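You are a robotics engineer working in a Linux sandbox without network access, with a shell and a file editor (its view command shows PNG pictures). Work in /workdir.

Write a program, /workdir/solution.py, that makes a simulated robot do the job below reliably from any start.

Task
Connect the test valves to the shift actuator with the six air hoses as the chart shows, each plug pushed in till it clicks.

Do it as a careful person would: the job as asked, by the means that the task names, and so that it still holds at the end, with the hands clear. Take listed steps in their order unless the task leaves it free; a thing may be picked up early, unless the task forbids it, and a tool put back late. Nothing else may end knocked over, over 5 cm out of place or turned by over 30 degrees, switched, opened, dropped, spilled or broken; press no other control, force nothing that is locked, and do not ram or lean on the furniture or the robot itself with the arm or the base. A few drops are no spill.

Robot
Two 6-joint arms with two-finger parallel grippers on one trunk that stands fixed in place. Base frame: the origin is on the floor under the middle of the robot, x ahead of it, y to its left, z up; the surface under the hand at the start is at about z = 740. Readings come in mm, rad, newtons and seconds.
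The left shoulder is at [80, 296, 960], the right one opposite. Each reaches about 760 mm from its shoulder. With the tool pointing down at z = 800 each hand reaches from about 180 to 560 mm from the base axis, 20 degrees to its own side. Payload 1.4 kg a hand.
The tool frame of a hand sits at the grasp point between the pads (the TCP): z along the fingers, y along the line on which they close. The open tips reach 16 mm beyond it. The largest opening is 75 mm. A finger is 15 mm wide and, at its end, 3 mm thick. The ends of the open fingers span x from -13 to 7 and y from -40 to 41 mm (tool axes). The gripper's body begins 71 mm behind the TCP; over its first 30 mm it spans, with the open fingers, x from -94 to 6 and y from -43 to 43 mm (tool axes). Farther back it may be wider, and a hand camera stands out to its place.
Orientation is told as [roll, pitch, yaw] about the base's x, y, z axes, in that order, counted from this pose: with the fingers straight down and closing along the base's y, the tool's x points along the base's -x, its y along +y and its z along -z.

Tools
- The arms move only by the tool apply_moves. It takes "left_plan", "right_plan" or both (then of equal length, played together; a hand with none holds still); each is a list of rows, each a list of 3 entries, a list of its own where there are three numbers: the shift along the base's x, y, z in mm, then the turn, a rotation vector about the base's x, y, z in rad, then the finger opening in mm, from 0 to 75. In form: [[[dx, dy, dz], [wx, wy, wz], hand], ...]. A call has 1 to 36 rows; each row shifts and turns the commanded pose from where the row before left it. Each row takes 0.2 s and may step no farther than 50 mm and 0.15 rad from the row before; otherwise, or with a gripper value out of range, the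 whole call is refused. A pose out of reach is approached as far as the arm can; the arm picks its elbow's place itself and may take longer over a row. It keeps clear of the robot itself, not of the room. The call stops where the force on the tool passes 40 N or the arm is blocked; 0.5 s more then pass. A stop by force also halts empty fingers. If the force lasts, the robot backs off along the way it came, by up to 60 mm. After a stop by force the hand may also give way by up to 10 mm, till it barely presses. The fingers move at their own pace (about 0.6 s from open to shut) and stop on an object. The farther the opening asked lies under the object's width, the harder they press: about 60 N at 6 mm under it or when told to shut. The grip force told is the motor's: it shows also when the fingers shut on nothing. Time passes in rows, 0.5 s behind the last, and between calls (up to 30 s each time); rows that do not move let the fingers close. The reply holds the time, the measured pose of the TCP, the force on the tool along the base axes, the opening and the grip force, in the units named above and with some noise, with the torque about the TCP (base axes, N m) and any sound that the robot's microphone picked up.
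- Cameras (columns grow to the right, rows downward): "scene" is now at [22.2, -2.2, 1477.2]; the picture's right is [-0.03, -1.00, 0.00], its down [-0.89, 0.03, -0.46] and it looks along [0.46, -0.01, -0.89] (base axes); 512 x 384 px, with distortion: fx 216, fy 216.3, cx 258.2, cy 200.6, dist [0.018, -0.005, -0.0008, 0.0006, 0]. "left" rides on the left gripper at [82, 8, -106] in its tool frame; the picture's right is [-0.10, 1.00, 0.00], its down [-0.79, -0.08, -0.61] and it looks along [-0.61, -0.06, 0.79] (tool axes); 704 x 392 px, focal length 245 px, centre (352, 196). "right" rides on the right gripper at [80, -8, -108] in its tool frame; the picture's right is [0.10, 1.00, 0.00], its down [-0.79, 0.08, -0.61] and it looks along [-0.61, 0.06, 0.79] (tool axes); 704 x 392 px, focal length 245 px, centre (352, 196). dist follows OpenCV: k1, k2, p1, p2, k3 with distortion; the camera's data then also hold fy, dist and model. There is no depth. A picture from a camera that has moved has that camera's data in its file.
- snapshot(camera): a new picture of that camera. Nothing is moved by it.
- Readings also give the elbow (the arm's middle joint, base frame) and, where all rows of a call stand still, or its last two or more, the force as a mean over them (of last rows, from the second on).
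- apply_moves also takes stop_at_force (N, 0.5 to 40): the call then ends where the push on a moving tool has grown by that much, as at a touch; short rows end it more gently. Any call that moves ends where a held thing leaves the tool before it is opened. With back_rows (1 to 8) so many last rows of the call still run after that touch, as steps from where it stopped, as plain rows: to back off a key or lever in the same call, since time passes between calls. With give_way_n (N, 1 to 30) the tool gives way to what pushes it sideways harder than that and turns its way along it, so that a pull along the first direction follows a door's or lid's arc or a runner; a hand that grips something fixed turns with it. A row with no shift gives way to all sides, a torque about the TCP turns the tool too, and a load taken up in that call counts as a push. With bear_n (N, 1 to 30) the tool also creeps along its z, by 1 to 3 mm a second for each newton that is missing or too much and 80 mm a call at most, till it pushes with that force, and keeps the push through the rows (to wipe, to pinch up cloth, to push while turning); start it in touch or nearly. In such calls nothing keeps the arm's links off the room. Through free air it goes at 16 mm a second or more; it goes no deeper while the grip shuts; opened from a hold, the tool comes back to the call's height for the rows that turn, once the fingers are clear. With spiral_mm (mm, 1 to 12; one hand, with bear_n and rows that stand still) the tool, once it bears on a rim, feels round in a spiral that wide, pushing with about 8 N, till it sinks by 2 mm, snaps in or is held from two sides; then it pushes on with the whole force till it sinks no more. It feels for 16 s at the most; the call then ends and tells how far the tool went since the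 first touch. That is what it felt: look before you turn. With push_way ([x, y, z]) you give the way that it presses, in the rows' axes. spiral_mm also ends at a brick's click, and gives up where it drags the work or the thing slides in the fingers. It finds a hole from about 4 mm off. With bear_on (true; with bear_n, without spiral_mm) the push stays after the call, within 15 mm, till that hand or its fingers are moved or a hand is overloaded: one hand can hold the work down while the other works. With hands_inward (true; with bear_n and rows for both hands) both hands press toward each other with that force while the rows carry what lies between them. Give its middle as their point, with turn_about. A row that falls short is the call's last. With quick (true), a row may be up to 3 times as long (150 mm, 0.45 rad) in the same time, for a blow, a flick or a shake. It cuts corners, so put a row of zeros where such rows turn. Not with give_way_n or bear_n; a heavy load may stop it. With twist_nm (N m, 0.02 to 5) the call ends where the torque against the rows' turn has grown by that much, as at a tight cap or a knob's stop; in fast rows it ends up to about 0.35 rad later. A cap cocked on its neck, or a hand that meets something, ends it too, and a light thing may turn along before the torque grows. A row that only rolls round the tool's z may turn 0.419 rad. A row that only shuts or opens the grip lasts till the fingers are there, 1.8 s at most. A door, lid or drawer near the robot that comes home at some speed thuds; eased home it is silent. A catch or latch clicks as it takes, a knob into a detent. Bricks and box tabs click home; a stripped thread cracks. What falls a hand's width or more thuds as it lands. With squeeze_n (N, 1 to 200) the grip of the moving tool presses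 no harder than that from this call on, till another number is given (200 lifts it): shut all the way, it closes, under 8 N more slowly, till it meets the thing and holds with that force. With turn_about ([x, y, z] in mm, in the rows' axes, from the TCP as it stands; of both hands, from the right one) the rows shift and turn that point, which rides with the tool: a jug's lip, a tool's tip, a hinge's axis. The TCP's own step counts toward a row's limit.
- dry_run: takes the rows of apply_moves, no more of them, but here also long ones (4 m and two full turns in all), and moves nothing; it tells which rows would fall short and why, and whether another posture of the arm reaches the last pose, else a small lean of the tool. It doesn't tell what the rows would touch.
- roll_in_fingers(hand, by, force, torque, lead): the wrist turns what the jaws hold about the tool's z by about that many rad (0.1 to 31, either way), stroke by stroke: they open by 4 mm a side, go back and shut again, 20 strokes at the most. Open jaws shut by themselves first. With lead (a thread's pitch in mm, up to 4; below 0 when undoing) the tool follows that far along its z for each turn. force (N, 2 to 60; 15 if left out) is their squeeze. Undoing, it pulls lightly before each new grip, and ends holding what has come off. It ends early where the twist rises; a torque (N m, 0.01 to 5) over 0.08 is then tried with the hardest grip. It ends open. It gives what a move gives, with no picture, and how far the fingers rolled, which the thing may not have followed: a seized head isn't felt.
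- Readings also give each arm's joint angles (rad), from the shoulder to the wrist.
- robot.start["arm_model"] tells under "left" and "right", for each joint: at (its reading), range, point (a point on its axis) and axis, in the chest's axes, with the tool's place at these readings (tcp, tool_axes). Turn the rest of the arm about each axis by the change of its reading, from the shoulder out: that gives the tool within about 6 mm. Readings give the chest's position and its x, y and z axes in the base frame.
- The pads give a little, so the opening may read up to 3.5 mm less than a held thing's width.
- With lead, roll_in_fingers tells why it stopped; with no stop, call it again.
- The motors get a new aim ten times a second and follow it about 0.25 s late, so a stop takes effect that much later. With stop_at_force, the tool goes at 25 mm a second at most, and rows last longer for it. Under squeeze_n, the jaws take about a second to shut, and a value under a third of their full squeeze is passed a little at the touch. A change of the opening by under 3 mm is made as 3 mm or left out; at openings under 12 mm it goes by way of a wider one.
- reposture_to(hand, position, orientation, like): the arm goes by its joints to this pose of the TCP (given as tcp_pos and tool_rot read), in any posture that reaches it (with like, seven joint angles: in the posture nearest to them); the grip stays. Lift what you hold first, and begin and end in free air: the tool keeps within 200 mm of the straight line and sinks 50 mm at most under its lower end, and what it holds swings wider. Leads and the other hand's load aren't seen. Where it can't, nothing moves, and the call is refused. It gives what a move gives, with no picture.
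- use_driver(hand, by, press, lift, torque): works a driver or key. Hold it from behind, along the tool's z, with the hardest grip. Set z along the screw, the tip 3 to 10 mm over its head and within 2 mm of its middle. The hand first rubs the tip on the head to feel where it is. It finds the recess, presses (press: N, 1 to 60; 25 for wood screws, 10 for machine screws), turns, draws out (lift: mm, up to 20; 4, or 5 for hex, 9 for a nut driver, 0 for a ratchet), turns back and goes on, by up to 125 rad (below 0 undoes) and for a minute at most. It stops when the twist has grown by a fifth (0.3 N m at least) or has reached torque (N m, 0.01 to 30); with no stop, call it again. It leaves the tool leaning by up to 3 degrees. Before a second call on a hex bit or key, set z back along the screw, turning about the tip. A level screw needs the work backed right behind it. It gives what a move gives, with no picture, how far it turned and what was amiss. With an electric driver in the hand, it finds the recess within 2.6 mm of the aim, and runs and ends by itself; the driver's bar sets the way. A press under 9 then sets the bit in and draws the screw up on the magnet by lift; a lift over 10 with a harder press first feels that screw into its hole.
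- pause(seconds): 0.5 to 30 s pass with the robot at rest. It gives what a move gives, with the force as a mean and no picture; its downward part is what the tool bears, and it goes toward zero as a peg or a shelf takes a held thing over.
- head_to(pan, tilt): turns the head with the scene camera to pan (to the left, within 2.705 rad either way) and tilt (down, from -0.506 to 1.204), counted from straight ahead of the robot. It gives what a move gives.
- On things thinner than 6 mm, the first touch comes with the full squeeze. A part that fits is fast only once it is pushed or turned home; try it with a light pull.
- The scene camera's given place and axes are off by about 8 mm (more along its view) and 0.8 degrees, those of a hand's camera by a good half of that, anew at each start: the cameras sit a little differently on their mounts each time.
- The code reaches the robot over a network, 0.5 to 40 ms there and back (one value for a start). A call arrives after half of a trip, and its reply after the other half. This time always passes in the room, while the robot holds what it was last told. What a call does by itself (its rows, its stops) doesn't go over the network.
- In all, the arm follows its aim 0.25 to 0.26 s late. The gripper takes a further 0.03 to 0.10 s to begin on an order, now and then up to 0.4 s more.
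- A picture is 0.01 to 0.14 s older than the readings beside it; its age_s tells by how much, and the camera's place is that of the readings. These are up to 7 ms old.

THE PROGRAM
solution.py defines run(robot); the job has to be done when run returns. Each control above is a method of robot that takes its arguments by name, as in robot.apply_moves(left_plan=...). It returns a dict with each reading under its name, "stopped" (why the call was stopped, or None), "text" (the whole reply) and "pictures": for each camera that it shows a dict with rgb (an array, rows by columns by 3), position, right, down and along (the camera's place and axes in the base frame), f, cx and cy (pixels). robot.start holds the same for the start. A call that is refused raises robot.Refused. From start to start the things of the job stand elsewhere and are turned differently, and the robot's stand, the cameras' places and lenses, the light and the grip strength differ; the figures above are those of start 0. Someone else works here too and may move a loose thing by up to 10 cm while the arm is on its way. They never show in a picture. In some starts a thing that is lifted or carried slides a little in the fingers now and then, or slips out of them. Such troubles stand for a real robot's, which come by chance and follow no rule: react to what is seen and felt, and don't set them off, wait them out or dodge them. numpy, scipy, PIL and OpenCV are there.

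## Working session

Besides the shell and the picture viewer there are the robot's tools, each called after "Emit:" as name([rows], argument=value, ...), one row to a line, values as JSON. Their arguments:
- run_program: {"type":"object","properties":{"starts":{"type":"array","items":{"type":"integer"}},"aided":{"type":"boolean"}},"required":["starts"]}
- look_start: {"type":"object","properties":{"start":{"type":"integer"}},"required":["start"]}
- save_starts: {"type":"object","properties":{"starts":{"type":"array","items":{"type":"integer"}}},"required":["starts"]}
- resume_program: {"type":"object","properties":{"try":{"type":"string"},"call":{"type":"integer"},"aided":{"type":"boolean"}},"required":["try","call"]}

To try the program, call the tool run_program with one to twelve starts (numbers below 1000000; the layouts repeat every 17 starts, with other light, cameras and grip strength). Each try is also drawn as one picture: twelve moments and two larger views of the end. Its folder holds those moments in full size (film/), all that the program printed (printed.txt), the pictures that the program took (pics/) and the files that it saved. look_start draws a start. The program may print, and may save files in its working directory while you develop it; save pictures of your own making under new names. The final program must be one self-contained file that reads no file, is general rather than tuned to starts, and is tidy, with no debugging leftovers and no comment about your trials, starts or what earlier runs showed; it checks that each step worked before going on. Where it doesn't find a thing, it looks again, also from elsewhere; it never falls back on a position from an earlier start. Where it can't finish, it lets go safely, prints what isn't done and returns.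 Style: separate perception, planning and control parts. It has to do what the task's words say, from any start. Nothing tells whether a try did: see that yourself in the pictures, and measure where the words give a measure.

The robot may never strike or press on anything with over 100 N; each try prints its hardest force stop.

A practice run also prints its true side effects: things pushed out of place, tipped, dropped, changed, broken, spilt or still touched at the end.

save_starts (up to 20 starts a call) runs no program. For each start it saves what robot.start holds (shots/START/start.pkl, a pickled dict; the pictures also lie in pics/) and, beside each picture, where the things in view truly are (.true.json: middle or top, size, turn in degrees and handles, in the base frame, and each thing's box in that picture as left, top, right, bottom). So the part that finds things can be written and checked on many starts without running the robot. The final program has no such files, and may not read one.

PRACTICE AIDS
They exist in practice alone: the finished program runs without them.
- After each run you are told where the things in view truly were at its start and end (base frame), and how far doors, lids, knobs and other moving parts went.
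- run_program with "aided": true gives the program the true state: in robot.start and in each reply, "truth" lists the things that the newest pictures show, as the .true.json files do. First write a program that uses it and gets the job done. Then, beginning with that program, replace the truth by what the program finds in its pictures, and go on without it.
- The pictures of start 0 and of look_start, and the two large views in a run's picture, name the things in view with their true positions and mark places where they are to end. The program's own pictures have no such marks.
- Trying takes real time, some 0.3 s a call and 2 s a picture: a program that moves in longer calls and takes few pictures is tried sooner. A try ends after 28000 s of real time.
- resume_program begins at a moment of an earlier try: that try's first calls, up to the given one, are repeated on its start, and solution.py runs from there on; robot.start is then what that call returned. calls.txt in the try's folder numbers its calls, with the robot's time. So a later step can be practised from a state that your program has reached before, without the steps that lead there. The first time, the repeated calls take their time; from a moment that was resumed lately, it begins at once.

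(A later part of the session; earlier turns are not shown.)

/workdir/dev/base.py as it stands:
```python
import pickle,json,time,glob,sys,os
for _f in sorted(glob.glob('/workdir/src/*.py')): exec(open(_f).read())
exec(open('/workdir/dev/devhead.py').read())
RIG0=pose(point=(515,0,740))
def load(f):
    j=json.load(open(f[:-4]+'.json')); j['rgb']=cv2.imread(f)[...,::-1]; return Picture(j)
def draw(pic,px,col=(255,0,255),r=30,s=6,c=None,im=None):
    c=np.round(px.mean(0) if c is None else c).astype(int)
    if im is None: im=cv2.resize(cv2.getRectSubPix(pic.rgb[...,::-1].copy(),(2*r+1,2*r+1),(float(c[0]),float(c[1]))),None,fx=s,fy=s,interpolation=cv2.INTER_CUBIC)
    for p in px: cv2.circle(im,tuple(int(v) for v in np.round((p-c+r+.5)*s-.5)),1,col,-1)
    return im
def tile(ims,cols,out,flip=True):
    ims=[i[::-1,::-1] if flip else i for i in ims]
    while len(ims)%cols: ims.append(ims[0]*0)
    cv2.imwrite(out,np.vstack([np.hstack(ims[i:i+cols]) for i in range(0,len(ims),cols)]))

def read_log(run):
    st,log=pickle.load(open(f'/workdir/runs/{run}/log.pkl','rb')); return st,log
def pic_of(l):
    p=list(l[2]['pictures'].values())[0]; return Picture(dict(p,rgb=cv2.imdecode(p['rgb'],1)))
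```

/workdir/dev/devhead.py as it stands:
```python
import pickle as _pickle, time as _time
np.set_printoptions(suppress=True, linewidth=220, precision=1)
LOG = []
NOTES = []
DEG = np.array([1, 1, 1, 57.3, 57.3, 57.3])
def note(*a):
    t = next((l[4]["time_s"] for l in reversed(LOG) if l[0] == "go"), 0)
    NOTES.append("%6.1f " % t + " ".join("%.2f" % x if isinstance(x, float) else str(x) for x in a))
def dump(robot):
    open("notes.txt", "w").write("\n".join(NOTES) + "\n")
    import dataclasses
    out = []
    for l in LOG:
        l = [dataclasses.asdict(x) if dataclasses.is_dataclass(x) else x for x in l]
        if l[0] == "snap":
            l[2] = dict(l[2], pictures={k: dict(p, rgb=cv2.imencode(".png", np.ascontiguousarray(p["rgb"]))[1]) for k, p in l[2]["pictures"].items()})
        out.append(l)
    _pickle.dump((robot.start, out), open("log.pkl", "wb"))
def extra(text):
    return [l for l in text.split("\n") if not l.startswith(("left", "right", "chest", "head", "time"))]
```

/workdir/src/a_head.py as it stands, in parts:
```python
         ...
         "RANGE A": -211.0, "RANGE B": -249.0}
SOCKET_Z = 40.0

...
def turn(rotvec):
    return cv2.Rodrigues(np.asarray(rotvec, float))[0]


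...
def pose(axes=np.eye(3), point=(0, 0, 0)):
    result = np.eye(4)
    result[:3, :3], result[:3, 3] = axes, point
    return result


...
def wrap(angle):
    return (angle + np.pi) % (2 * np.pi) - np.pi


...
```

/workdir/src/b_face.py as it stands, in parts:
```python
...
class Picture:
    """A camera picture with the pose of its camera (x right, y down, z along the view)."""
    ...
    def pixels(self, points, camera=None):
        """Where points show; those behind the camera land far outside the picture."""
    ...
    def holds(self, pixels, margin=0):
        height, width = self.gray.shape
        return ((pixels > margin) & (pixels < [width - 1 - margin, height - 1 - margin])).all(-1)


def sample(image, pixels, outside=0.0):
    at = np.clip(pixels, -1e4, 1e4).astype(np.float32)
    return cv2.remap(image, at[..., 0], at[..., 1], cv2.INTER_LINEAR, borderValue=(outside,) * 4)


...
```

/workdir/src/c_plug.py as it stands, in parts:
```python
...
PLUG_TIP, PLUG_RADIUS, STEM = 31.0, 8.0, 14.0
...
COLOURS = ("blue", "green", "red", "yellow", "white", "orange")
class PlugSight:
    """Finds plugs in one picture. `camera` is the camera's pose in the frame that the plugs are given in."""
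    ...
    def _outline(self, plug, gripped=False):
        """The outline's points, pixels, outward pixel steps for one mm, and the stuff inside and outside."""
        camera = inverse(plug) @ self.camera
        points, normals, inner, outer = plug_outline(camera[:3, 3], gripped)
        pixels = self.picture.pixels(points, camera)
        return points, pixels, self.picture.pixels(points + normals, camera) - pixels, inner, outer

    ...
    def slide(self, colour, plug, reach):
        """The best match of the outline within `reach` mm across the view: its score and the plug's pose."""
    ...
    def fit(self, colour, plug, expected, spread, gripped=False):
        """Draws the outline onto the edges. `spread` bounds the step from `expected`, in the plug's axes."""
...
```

```bash
cd /workdir; for k in 0 2; do grep -v ' look \| plug \|^right' runs/013_start$k/notes.txt | cut -c1-400 ; done
```

```text
  20.5 width 14.70
  22.0 held 0.8077108 tip [-25.  248.6  43.2] axis [-0.8  0.2] err [ 1.   0.1 -0.6 -0.   1.8 -0.8] F [-1.9  0.5  0.3] []
  23.6 held 0.8046272 tip [-10.6 249.5  43.1] axis [0.4 0. ] err [-0.6  0.4  0.4  0.   2.  -0.6] F [-4.2  0.9 -0.1] []
  24.9 held 0.8011263 tip [ -5.8 249.9  42.2] axis [-0.2 -0.2] err [-0.8 -0.   0.6  0.3  2.2 -0.2] F [-3.7 -0.5  0.4] []
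  26.7 held 0.8087458 tip [  0.6 249.7  39.7] axis [-0.7 -0.8] err [-1.4  0.   1.3  0.3  1.8 -0.7] F [-4.4  0.   2.2] []
  28.4 held 0.8055937 tip [  2.6 249.7  40. ] axis [-0.2 -1.1] err [-2.4 -0.   0.8  0.   2.1 -1.2] F [-10.6   0.6   3.5] []
  29.8 held 0.8086508 tip [  7.3 249.5  39.9] axis [-0.2 -0.1] err [-0.7 -0.2  1.1  0.   1.1 -1.2] F [-14.2   0.2   2.6] []
  31.1 held 0.8091669 tip [  7.9 249.5  39.8] axis [ 0.1 -0.1] err [-0.1  0.6  1.  -0.1  1.1 -0.9] F [-13.8   0.8   1. ] []
  32.3 held 0.8109809 tip [  8.2 249.5  39.9] axis [0.1 0. ] err [-0.8  0.7  1.3 -0.1  2.  -0.9] F [-16.9  -0.2   0.1] []
  34.0 held 0.8079209 tip [  8.1 249.6  39.9] axis [-0.  -0.2] err [-0.9 -0.2  1.2  0.   1.2 -1. ] F [-2.8 -0.5  2.7] []
  35.3 held 0.8082017 tip [  6.  249.6  40. ] axis [-0.2  0.4] err [-1.  -0.1  1.2 -0.1  1.6 -1.2] F [ 4.6 -1.1 -1.3] []
  36.6 held 0.80187744 tip [-12.5 251.6  32. ] axis [ 0.  -4.3] err [ 1.6 -0.2 -0.2  0.3  1.3 -1. ] F [ 0.7  0.1 -1.6] []
  38.4 held 0.8133358 tip [-46.9 256.4  15.3] axis [  0.5 -10.2] err [ 0.5  0.1 -0.8  1.2  1.3  0.3] F [ 1.3 -0.2 -0.3] []
  42.0 held 0.8195959 tip [-69.8 258.8   5.7] axis [ -0.7 -15.3] err [ 1.1  0.1 -1.5  2.   1.5 -0.3] F [-2.8 -0.2  1.1] []
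  20.7 width 14.80
  22.7 held 0.8144288 tip [-28.8 249.   44.5] axis [0.2 0. ] err [-0.8 -0.1 -0.4  0.3  1.   0.2] F [-4.  -0.1  0.2] []
  24.5 held 0.82296485 tip [-12.5 249.7  42.4] axis [ 0.  -0.1] err [-1.5  0.7  0.6  0.   1.1  0. ] F [-4.   0.6  0.8] []
  25.9 held 0.82014245 tip [ -5.6 249.   41.9] axis [-0.6 -0. ] err [-1.6  0.3  1.1  0.2  1.  -0.6] F [-3.6  0.   1.6] []
  27.8 held 0.8240522 tip [  0.9 249.4  39.8] axis [-0.4 -0.8] err [-1.  -0.2  0.3  0.1  0.8 -1.4] F [-6.1 -0.1  1.7] []
  29.2 held 0.8217283 tip [  3.8 249.5  39.7] axis [ 0.3 -0.9] err [-0.2  0.5  0.2 -0.   0.9 -0.7] F [-10.2   1.1   4.3] []
  30.8 held 0.8109995 tip [  7.4 249.1  40. ] axis [-0.5 -0.4] err [-0.6  0.6  0.4  0.1  1.4 -1.5] F [-14.1   0.6   1.8] []
  32.0 held 0.81913614 tip [  8.  249.7  40. ] axis [ 0.9 -0.1] err [-1.   0.4  0.3 -0.1  1.1 -0.1] F [-14.5  -0.1   2.5] []
  33.3 held 0.81341285 tip [  8.4 249.5  40. ] axis [-0.2 -0.2] err [-0.7 -0.2  0.3  0.2  1.2 -1.2] F [-18.2   0.2   1.7] []
  35.4 time_s: 35.4
left_tcp_pos: [488.8, 250.5, 797.7]
left_tool_rot: [-0.007, -0.571, 0.012]
left_ft_force: [-21.0, -0.2, 1.3]
left_mean force: [-20.92, 0.4, 2.36]
left_still pressing with: 14
left_ft_torque: [0.05, 0.04, 0.01]
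left_gripper_width: 14.8
left_finger_force: 56.6
left_joint angles: [0.129, 0.515, 0.0, 2.016, 0.045, 1.641, 0.12]
left_elbow: [208.9, 280.9, 1189.9]
left joints allow a turn about the tool's z of: [2.094, -1.92]
chest position: [-0.3, -0.1, 960.0]
chest axes: [[1.0, 0.0, 0.0004], [0.0, 1.0, 0.0], [-0.0004, 0.0, 1.0]]
head pan, tilt: [0.126, 0.991]
  35.4 held 0.81639224 tip [  9.3 249.6  40. ] axis [-0.1 -0.2] err [-0.7 -0.1  0.2  0.2  1.2 -1.1] F [-21.   -0.2   1.3] []
  38.0 
  38.0 held 0.8215894 tip [ 13.1 249.7  40.3] axis [0.  0.1] err [-0.9 -0.1  0.4 -0.   0.9 -1. ] F [0.1 0.2 1.7] ['heard: snap', 'stops so far: 1', 'stopped in row 6 (left hand): the arm was blocked; the commanded pose is now the measured one']
```

```bash
cd /workdir; cat >> src/c_plug.py <<'EOF'

    def on_table(self, colour, plug):
        """The score and pose of a plug that lies on the table about where `plug` shows."""
        eye = self.camera[:3, 3]
        ray = plug[:3, 3] - eye
        level = lying_at(eye + ray * (PLUG_RADIUS - eye[2]) / min(ray[2], -1.0), heading_of(plug))
        return self.fit(colour, level, level, [8, 8, 0.7, 0.001, 0.01, 0.3])

    def find_lying(self, colour):
        """All plugs of this colour on the table, the clearest first."""
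        ground = np.stack([*np.meshgrid(np.arange(-350, 150, 3.0), np.arange(-600, 600, 3.0)),
                           np.full((400, 167), PLUG_RADIUS)], -1)
        blobs = cv2.blur(sample(self.maps[colour], self.picture.pixels(ground, self.camera)), (5, 5))
        blobs[(ground[..., 0] > -8) & (np.abs(ground[..., 1]) < RIG_HALF_WIDTH)] = 0
        found = []
        for _ in range(8):
            _, strength, _, (u, v) = cv2.minMaxLoc(blobs)
            if strength < 0.42:
                break
            cv2.circle(blobs, (u, v), 6, 0, -1)
            trials = [self.slide(colour, lying_at(ground[v, u], heading), 7.5)
                      for heading in np.linspace(-np.pi, np.pi, 24, endpoint=False)]
            score, plug = max(trials, key=lambda trial: trial[0])
            if score > 0.25:
                found.append(self.on_table(colour, plug))
        return distinct(found)


def lying_at(point, heading):
    return pose(turn([0, 0, heading]), [point[0], point[1], PLUG_RADIUS])


def heading_of(plug):
    return np.arctan2(plug[1, 0], plug[0, 0])


def distinct(sightings):
    """Of these (score, pose) pairs the best of each plug, the clearest first."""
    kept = []
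    for score, plug in sorted(sightings, key=lambda sighting: -sighting[0]):
        if all(np.linalg.norm(plug[:3, 3] - other[:3, 3]) > 14 for _, other in kept):
            kept.append((score, plug))
    return kept
EOF
sed -i 's/^SOCKET_Z = 40.0/SOCKET_Z = 40.0\nRIG_HALF_WIDTH = 292.0/' src/a_head.py
cat > dev/t18.py <<'EOF'
exec(open('/workdir/dev/base.py').read())
V=pickle.load(open('dev/views2.pkl','rb')); good={c:[] for c in COLOURS}; bad=[]; miss=[]; t0=time.time(); ims=[]
def true_plug(t): return pose(turn([0,0,np.radians(t['yaw']+90)]),np.array(t['centre'])-[515,0,740])@pose(point=(-10,0,0))
for i,k,h,pd,cam,T in V:
    if cam[2,3]<200: continue
    p=Picture(pd); S=PlugSight(p,cam)
    for col in COLOURS:
        F=S.find_lying(col); P=[true_plug(t) for t in T if t['name'].startswith(col)]
        for sc,Q in F:
            if any(np.linalg.norm(Q[:3,3]-x[:3,3])<5 and abs(wrap(heading_of(Q)-heading_of(x)))<.15 for x in P) or (col=='orange' and Q[1,3]<-150): good[col].append(sc)
            else: bad.append((sc,col,i,k,h,Q[:2,3],draw(p,S._outline(Q)[1],r=26,s=3)))
        for x in P:
            px=S._outline(x)[1]
            if p.holds(px).all() and not any(np.linalg.norm(Q[:3,3]-x[:3,3])<5 for _,Q in F) and sample(p.gray,px[None]).mean()>75: miss.append(draw(p,px,r=26,s=3))
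print(time.time()-t0,len(miss),len(bad)); np.set_printoptions(precision=2)
for c in good: print(c,len(good[c]),np.percentile(good[c],[0,5,20,50]))
bad.sort(key=lambda b:-b[0])
for b in bad[:20]: print(b[:6])
tile([b[6] for b in bad[:20]]+miss[:20],10,'v/m.png')
EOF
python dev/t18.py
```

```text
41.06382656097412 3 102
blue 47 [0.55 0.67 0.77 0.83]
green 48 [0.75 0.77 0.83 0.87]
red 32 [0.46 0.54 0.71 0.86]
yellow 45 [0.39 0.5  0.54 0.63]
white 47 [0.61 0.66 0.7  0.77]
orange 30 [0.21 0.25 0.5  0.66]
(np.float32(0.46157515), 'white', 10, 4, 'right', array([ 86.26, 283.92]))
(np.float32(0.46090373), 'yellow', 6, 3, 'left', array([ -66.26, -132.52]))
(np.float32(0.45939258), 'white', 11, 4, 'right', array([ 88.34, 333.05]))
(np.float32(0.45235485), 'white', 2, 4, 'right', array([ 82.87, 379.52]))
(np.float32(0.4479529), 'white', 2, 4, 'right', array([ 81.82, 325.57]))
(np.float32(0.44079584), 'white', 6, 4, 'right', array([ 84.95, 378.26]))
(np.float32(0.4407593), 'white', 7, 4, 'right', array([ 83.15, 326.6 ]))
(np.float32(0.44036642), 'white', 11, 4, 'right', array([ 89.06, 384.85]))
(np.float32(0.43907455), 'white', 10, 4, 'right', array([ 86.84, 337.75]))
(np.float32(0.43165603), 'white', 1, 3, 'left', array([  74.74, -350.16]))
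(np.float32(0.4311763), 'yellow', 4, 4, 'right', array([ -62.31, -373.08]))
(np.float32(0.42769173), 'white', 0, 4, 'right', array([ 90.39, 333.14]))
(np.float32(0.4242803), 'white', 4, 3, 'left', array([  80.02, -374.68]))
(np.float32(0.42354092), 'white', 0, 4, 'right', array([ 90.62, 385.02]))
(np.float32(0.42162728), 'white', 1, 4, 'right', array([ 84.89, 331.67]))
(np.float32(0.4214802), 'white', 10, 4, 'right', array([ 87.42, 389.87]))
(np.float32(0.41963896), 'white', 3, 3, 'left', array([  78.87, -376.94]))
(np.float32(0.41820288), 'white', 8, 4, 'right', array([ 86.47, 332.56]))
(np.float32(0.4153475), 'white', 3, 3, 'left', array([  79.26, -331.28]))
(np.float32(0.41387594), 'white', 10, 3, 'left', array([  73.8 , -333.78]))
```

View /workdir/v/m.png

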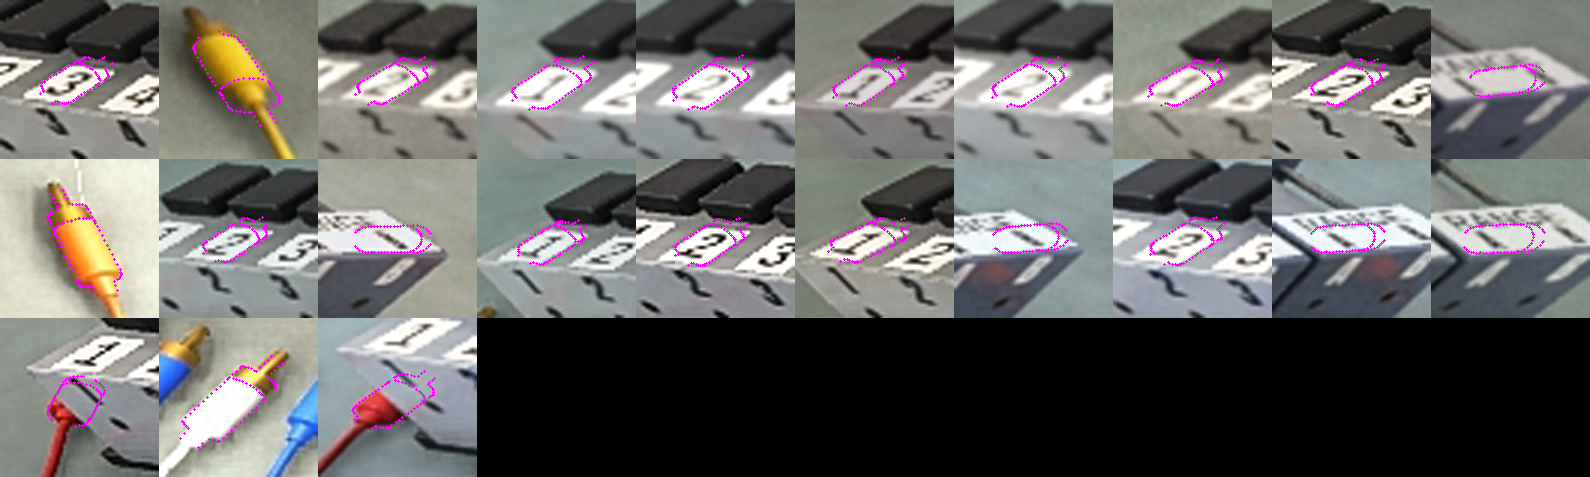

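```bash
cd /workdir; ls; ls src dev; wc -l src/*.py; cat src/a_head.py src/b_face.py
```

```text
dev
pics
runs
shots
solution.py
src
start0
v
dev:
avg.npy
ba0.py
base.py
build.py
crop.py
devhead.py
face0.py
face1.py
face2.py
kin0.py
kin1.py
kin2.py
mont.py
strip.py
t1.py
t10.py
t11.py
t12.py
t13.py
t14.py
t15.py
t16.py
t17.py
t18.py
t2.py
t3.py
t4.py
t5.py
t6.py
t7.py
t8.py
t9.py
tips.pkl
util.py
views.pkl
views2.pkl
x1.py
x1b.py
x2b.py
x2s.py
x3.py
x4.py
x5.py
x6.py

src:
a_head.py
b_face.py
c_plug.py
e_arm.py
   85 src/a_head.py
  217 src/b_face.py
  156 src/c_plug.py
  195 src/e_arm.py
  653 total
"""Connects the test valves to the shift actuator with six air hoses, as the chart shows.

Lengths are in mm, angles in rad, poses are 4x4 matrices in the base frame unless named otherwise.
The rig's frame lies on the table under the socket faces, midway between the two blocks:
x points into the sockets, y to the left, z up.
"""
from dataclasses import dataclass

import cv2
import numpy as np
from scipy import ndimage
from scipy.spatial.transform import Rotation

# ======================================================================================
# Geometry
# ======================================================================================

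HANDS = ("left", "right")
SIDE = {"left": 1, "right": -1}
TOOL_DOWN = np.diag([-1.0, 1.0, -1.0])
TABLE_Z = 740.0

VALVES = {1: 250.0, 2: 210.0, 3: 170.0, 4: 130.0, 5: 90.0, 6: 50.0}
PORTS = {"SPLIT A": -51.0, "SPLIT B": -89.0, "GEAR A": -131.0, "GEAR B": -169.0,
         "RANGE A": -211.0, "RANGE B": -249.0}
SOCKET_Z = 40.0
RIG_HALF_WIDTH = 292.0


def unit(v):
    return np.asarray(v, float) / np.linalg.norm(v)


def turn(rotvec):
    return cv2.Rodrigues(np.asarray(rotvec, float))[0]


def rotvec_of(matrix):
    return Rotation.from_matrix(matrix).as_rotvec()


def pose(axes=np.eye(3), point=(0, 0, 0)):
    result = np.eye(4)
    result[:3, :3], result[:3, 3] = axes, point
    return result


def inverse(frame):
    return pose(frame[:3, :3].T, -frame[:3, :3].T @ frame[:3, 3])


def carry(frame, points):
    return np.asarray(points, float) @ frame[:3, :3].T + frame[:3, 3]


def nudged(frame, step):
    """The frame shifted by step[:3] and turned about its own origin by step[3:], in its parent's axes."""
    return pose(turn(step[3:]) @ frame[:3, :3], frame[:3, 3] + step[:3])


def step_between(start, end):
    return np.r_[end[:3, 3] - start[:3, 3], rotvec_of(end[:3, :3] @ start[:3, :3].T)]


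def wrap(angle):
    return (angle + np.pi) % (2 * np.pi) - np.pi


def robust_fit(misfit, start, spread, outlier, centre=None, rounds=6):
    """Gauss-Newton fit. misfit(x) is in standard deviations and counts less beyond `outlier`;
    x is drawn toward `centre` within `spread`. Returns x and the information matrix of the data."""
    x = np.array(start, float)
    spread = np.asarray(spread, float)
    centre = x.copy() if centre is None else centre
    for _ in range(rounds):
        error = misfit(x)
        slopes = np.array([(misfit(x + d) - error) / d.sum() for d in np.diag(spread * 1e-3)]).T
        weighted = slopes.T / (1 + (error / outlier) ** 2)
        information = weighted @ slopes
        change = np.linalg.solve(information + np.diag(spread ** -2), weighted @ error + (x - centre) / spread ** 2)
        x -= change
        if np.max(np.abs(change / spread)) < 1e-3:
            break
    return x, information


# ======================================================================================
# Perception
# ======================================================================================

class Picture:
    """A camera picture with the pose of its camera (x right, y down, z along the view)."""

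    def __init__(self, data):
        self.rgb = np.ascontiguousarray(data["rgb"][..., :3])
        self.gray = cv2.cvtColor(self.rgb, cv2.COLOR_RGB2GRAY).astype(np.float32)
        self.focal = np.array([data["f"], data.get("fy", data["f"])])
        self.centre = np.array([data["cx"], data["cy"]]) - 0.5
        self.radial = np.array(data.get("dist", (0, 0)), float)[:2]
        axes = np.array([data["right"], data["down"], data["along"]], float).T
        self.camera = pose(Rotation.from_matrix(axes).as_matrix(), data["position"])

    def pixels(self, points, camera=None):
        """Where points show; those behind the camera land far outside the picture."""
        local = carry(inverse(self.camera if camera is None else camera), points)
        flat = local[..., :2] / np.maximum(local[..., 2:], 1e-3)
        if self.radial.any():
            square = np.minimum((flat ** 2).sum(-1, keepdims=True), 3.0)
            flat = flat * (1 + self.radial[0] * square + self.radial[1] * square ** 2)
        return flat * self.focal + self.centre

    def rays(self, pixels):
        """Directions of view in the camera's axes, for a lens without distortion."""
        flat = (np.asarray(pixels, float) - self.centre) / self.focal
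        return np.concatenate([flat, np.ones_like(flat[..., :1])], -1)

    def holds(self, pixels, margin=0):
        height, width = self.gray.shape
        return ((pixels > margin) & (pixels < [width - 1 - margin, height - 1 - margin])).all(-1)


def sample(image, pixels, outside=0.0):
    at = np.clip(pixels, -1e4, 1e4).astype(np.float32)
    return cv2.remap(image, at[..., 0], at[..., 1], cv2.INTER_LINEAR, borderValue=(outside,) * 4)


def lettering(text, width, height, stroke):
    """The text as an ink map that just fills width by height pixels."""
    sheet = np.zeros((200, 120 * len(text) + 100), np.uint8)
    cv2.putText(sheet, text, (30, 150), cv2.FONT_HERSHEY_SIMPLEX, 4, 255, stroke, cv2.LINE_AA)
    x, y, w, h = cv2.boundingRect(sheet)
    return cv2.resize(sheet[y:y + h, x:x + w], (width, height), interpolation=cv2.INTER_AREA) / np.float32(255)


def peak_offset(before, at, after):
    return 0.5 * (before - after) / min(before - 2 * at + after, -1e-9)


@dataclass
class FaceFix:
    """A camera's pose in the rig's frame, as found from the socket faces."""
    camera: np.ndarray
    information: np.ndarray
    marks: int
    score: float


class FaceTracker:
    """Finds a hand camera's pose from the holes and the lettering on the two socket faces."""

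    SCALE, LEFT, TOP = 2.0, 320.0, 92.0
    WORDS = (("TEST", 203.2, 162.3, 13.0, 24.7), ("VALVES", 157.6, 96.8, 13.0, 24.7),
             ("SPLIT", -44.3, -95.6, 12.6, 25.8), ("GEAR", -124.2, -175.7, 12.6, 25.8),
             ("RANGE", -204.6, -255.4, 14.0, 24.4))

    def __init__(self):
        self.sockets = [*VALVES.values(), *PORTS.values()]
        self.drawing = cv2.GaussianBlur(self._draw(), (0, 0), 1.0)
        self.marks = [(y, SOCKET_Z, 7, 7) for y in self.sockets] + [(y, 60.5, 7, 8.5) for y in self.sockets]
        self.marks += [(y, 19, 11, 7) for y in (193, 172, 148, 128, 107, -57, -83, -137, -163, -217, -243)]

    def _draw(self):
        fine = 4 * self.SCALE
        sheet = np.full((int(110 * fine), int(640 * fine)), 110, np.float32)

        def box(left, right, low, high):
            return sheet[round((self.TOP - high) * fine):round((self.TOP - low) * fine),
                         round((self.LEFT - left) * fine):round((self.LEFT - right) * fine)]

        def write(text, area, tone, stroke):
            area += (tone - area) * lettering(text, *area.shape[::-1], stroke)

        box(292, -292, 4, 11)[:] = box(-33, -267, 11, 70)[:] = 25
        box(274, 26, 11, 70)[:] = 150
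        for middle in (-70, -150, -230):
            box(middle + 37, middle - 37, 11, 70)[:] = 80
        for y, name in zip(self.sockets, "123456ABABAB"):
            cv2.circle(sheet, (round((self.LEFT - y) * fine), round((self.TOP - SOCKET_Z) * fine)),
                       round(3.4 * fine), 25, -1)
            half = 3.0 if name == "1" else 4.2
            write(name, box(y + half, y - half, 52.4, 68.0), 30 if y > 0 else 200, 26)
        for text, *area in self.WORDS:
            write(text, box(*area), 40 if area[0] > 0 else 190, 18)
        return cv2.resize(sheet, None, fx=0.25, fy=0.25, interpolation=cv2.INTER_AREA)

    def _to_picture(self, picture, camera, scale, border=0):
        """Homography from the pixels of a flat view of the faces to those of the picture."""
        lens = np.diag([*picture.focal, 1.0])
        lens[:2, 2] = picture.centre
        plane = np.array([[0, 0, 0], [-1 / scale, 0, self.LEFT + border - 0.5 / scale],
                          [0, -1 / scale, self.TOP + border - 0.5 / scale]])
        plane[:, 2] -= camera[:3, 3]
        return lens @ camera[:3, :3].T @ plane

    def _flat_view(self, picture, camera, scale, border=0):
        size = (int((640 + 2 * border) * scale), int((110 + 2 * border) * scale))
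        return cv2.warpPerspective(picture.gray, self._to_picture(picture, camera, scale, border), size,
                                   flags=cv2.INTER_LINEAR | cv2.WARP_INVERSE_MAP, borderValue=-1e4)

    def _in_sight(self, camera, y):
        sight = np.array([0, y, SOCKET_Z]) - camera[:3, 3]
        return sight[0] > 0.3 * np.linalg.norm(sight) and sight @ camera[:3, 2] > 30

    def _guesses(self, picture, camera, reach, count):
        """Poses that each bring one socket's whole column onto a likely match, with that socket's y."""
        view = self._flat_view(picture, camera, 1.0, reach)
        view[view < 0] = 100
        drawing = cv2.resize(self.drawing, None, fx=1 / self.SCALE, fy=1 / self.SCALE, interpolation=cv2.INTER_AREA)
        found = []
        for y in filter(lambda y: self._in_sight(camera, y), self.sockets):
            column, row = int(self.LEFT - y - 16), int(self.TOP - 68)
            scores = cv2.matchTemplate(view[row:row + 56 + 2 * reach, column:column + 32 + 2 * reach],
                                       drawing[row:row + 56, column:column + 32], cv2.TM_CCOEFF_NORMED)
            for _ in range(2):
                _, score, _, (u, v) = cv2.minMaxLoc(scores)
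                cv2.circle(scores, (u, v), 12, -1, -1)
                wanted = np.array([0, y, SOCKET_Z]) - camera[:3, 3]
                seen = wanted - [0, u - reach, v - reach]
                found.append((score, y, nudged(camera, np.r_[0, 0, 0, np.cross(unit(seen), unit(wanted))])))
        return [(guess, y) for _, y, guess in sorted(found, key=lambda f: -f[0])[:count]]

    def _match(self, picture, camera, search, near, within):
        """The marks that show within `search` mm of their places: points, pixels and scores."""
        view = self._flat_view(picture, camera, self.SCALE)
        to_picture = self._to_picture(picture, camera, self.SCALE)
        pad = int(search * self.SCALE)
        points, pixels, scores = [], [], []
        for y, z, half_width, half_height in self.marks:
            u0, u1, v0, v1 = (round(c * self.SCALE) for c in (self.LEFT - y - half_width, self.LEFT - y + half_width,
                                                              self.TOP - z - half_height, self.TOP - z + half_height))
            window = view[v0 - pad:v1 + pad, u0 - pad:u1 + pad]
            if abs(y - near) > within or not self._in_sight(camera, y) or window.min() < 0:
                continue
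            match = cv2.matchTemplate(window, self.drawing[v0:v1, u0:u1], cv2.TM_CCOEFF_NORMED)
            _, score, _, (u, v) = cv2.minMaxLoc(match)
            if score > 0.6 and 0 < u < 2 * pad and 0 < v < 2 * pad:
                spot = to_picture @ [(u0 + u1 - 1) / 2 + u - pad + peak_offset(*match[v, u - 1:u + 2]),
                                     (v0 + v1 - 1) / 2 + v - pad + peak_offset(*match[v - 1:v + 2, u]), 1]
                points.append((0, y, z))
                pixels.append(spot[:2] / spot[2])
                scores.append(score)
        return np.array(points, float), np.array(pixels), np.array(scores)

    def _grow(self, picture, expected, spread, camera, near):
        """Fits the pose to the marks round one socket, then to more and more of them."""
        for search, within in ((5, 50), (5, 100), (4, 200), (3, 700), (2, 700)):
            points, pixels, scores = self._match(picture, camera, search, near, within)
            if len(points) < 2:
                continue
            noise = (0.15 + 1.2 * (1 - scores))[:, None] * (search / 2)
            step, information = robust_fit(
                lambda s: ((picture.pixels(points, nudged(expected, s)) - pixels) / noise).ravel(),
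                step_between(expected, camera), spread, 2.0, centre=np.zeros(6))
            camera = nudged(expected, step)
        if len(points) < 5:
            return None
        good = np.linalg.norm(picture.pixels(points, camera) - pixels, axis=1) < 1.0
        return FaceFix(camera, information, int(good.sum()), float((scores[good] ** 3).sum()))

    def locate(self, picture, expected, settled):
        """The camera's pose in the rig's frame or None; `settled` tells that `expected` is good to a few mm."""
        spread = np.repeat([4.0, 0.015] if settled else [12.0, 0.06], 3)
        guesses = self._guesses(picture, expected, *((12, 3) if settled else (50, 8)))
        fixes = [self._grow(picture, expected, spread, guess, y) for guess, y in guesses]
        best = max(filter(None, fixes), key=lambda fix: fix.score, default=None)
        return best if best and best.marks >= (6 if settled else 14) else None


FINGER_END = np.array([10.0, 38.5, 14.5])


def nominal_mount(hand):
    """The hand camera's pose in the tool frame, as built."""
    place = np.array([80.0, 8.0 * SIDE[hand], -108.0])
    along, right = unit(-place), unit([-0.1 * SIDE[hand], 1, 0])
    return pose(np.array([right, np.cross(along, right), along]).T, place)


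def find_mount(hand, pictures):
    """The hand camera's pose in the tool frame, from the wide open fingers, which stay dark in all pictures."""
    zoom, top, left = 4, 105, 235
    brightest = np.max([picture.gray for picture in pictures], 0)[top:top + 115, left:left + 234]
    brightest = cv2.resize(brightest, None, fx=zoom, fy=zoom, interpolation=cv2.INTER_CUBIC)
    dark = np.percentile(brightest, 4)
    blobs, _ = ndimage.label(brightest < dark + 0.4 * (np.median(brightest[:30 * zoom]) - dark))
    ends = []
    for roots in np.array_split(blobs[-1], 2):
        if not roots.any():
            return None
        rows, columns = np.nonzero(blobs == np.bincount(roots[roots > 0]).argmax())
        end = rows < rows.min() + 2.5 * zoom
        ends.append((np.array([columns[end].mean(), rows[end].mean()]) + 0.5) / zoom - 0.5 + [left, top])
    mount, points = nominal_mount(hand), FINGER_END * [[1, -1, 1], [1, 1, 1]]

    def misfit(shift):
        return (pictures[0].pixels(points, nudged(mount, np.r_[shift, 0, 0, 0])) - ends).ravel()

    shift, _ = robust_fit(misfit, np.zeros(3), [20] * 3, 100)
    if np.abs(misfit(shift)).max() > 2.5 or np.linalg.norm(shift) > 25:
        return None
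    return nudged(mount, np.r_[shift, 0, 0, 0])
```

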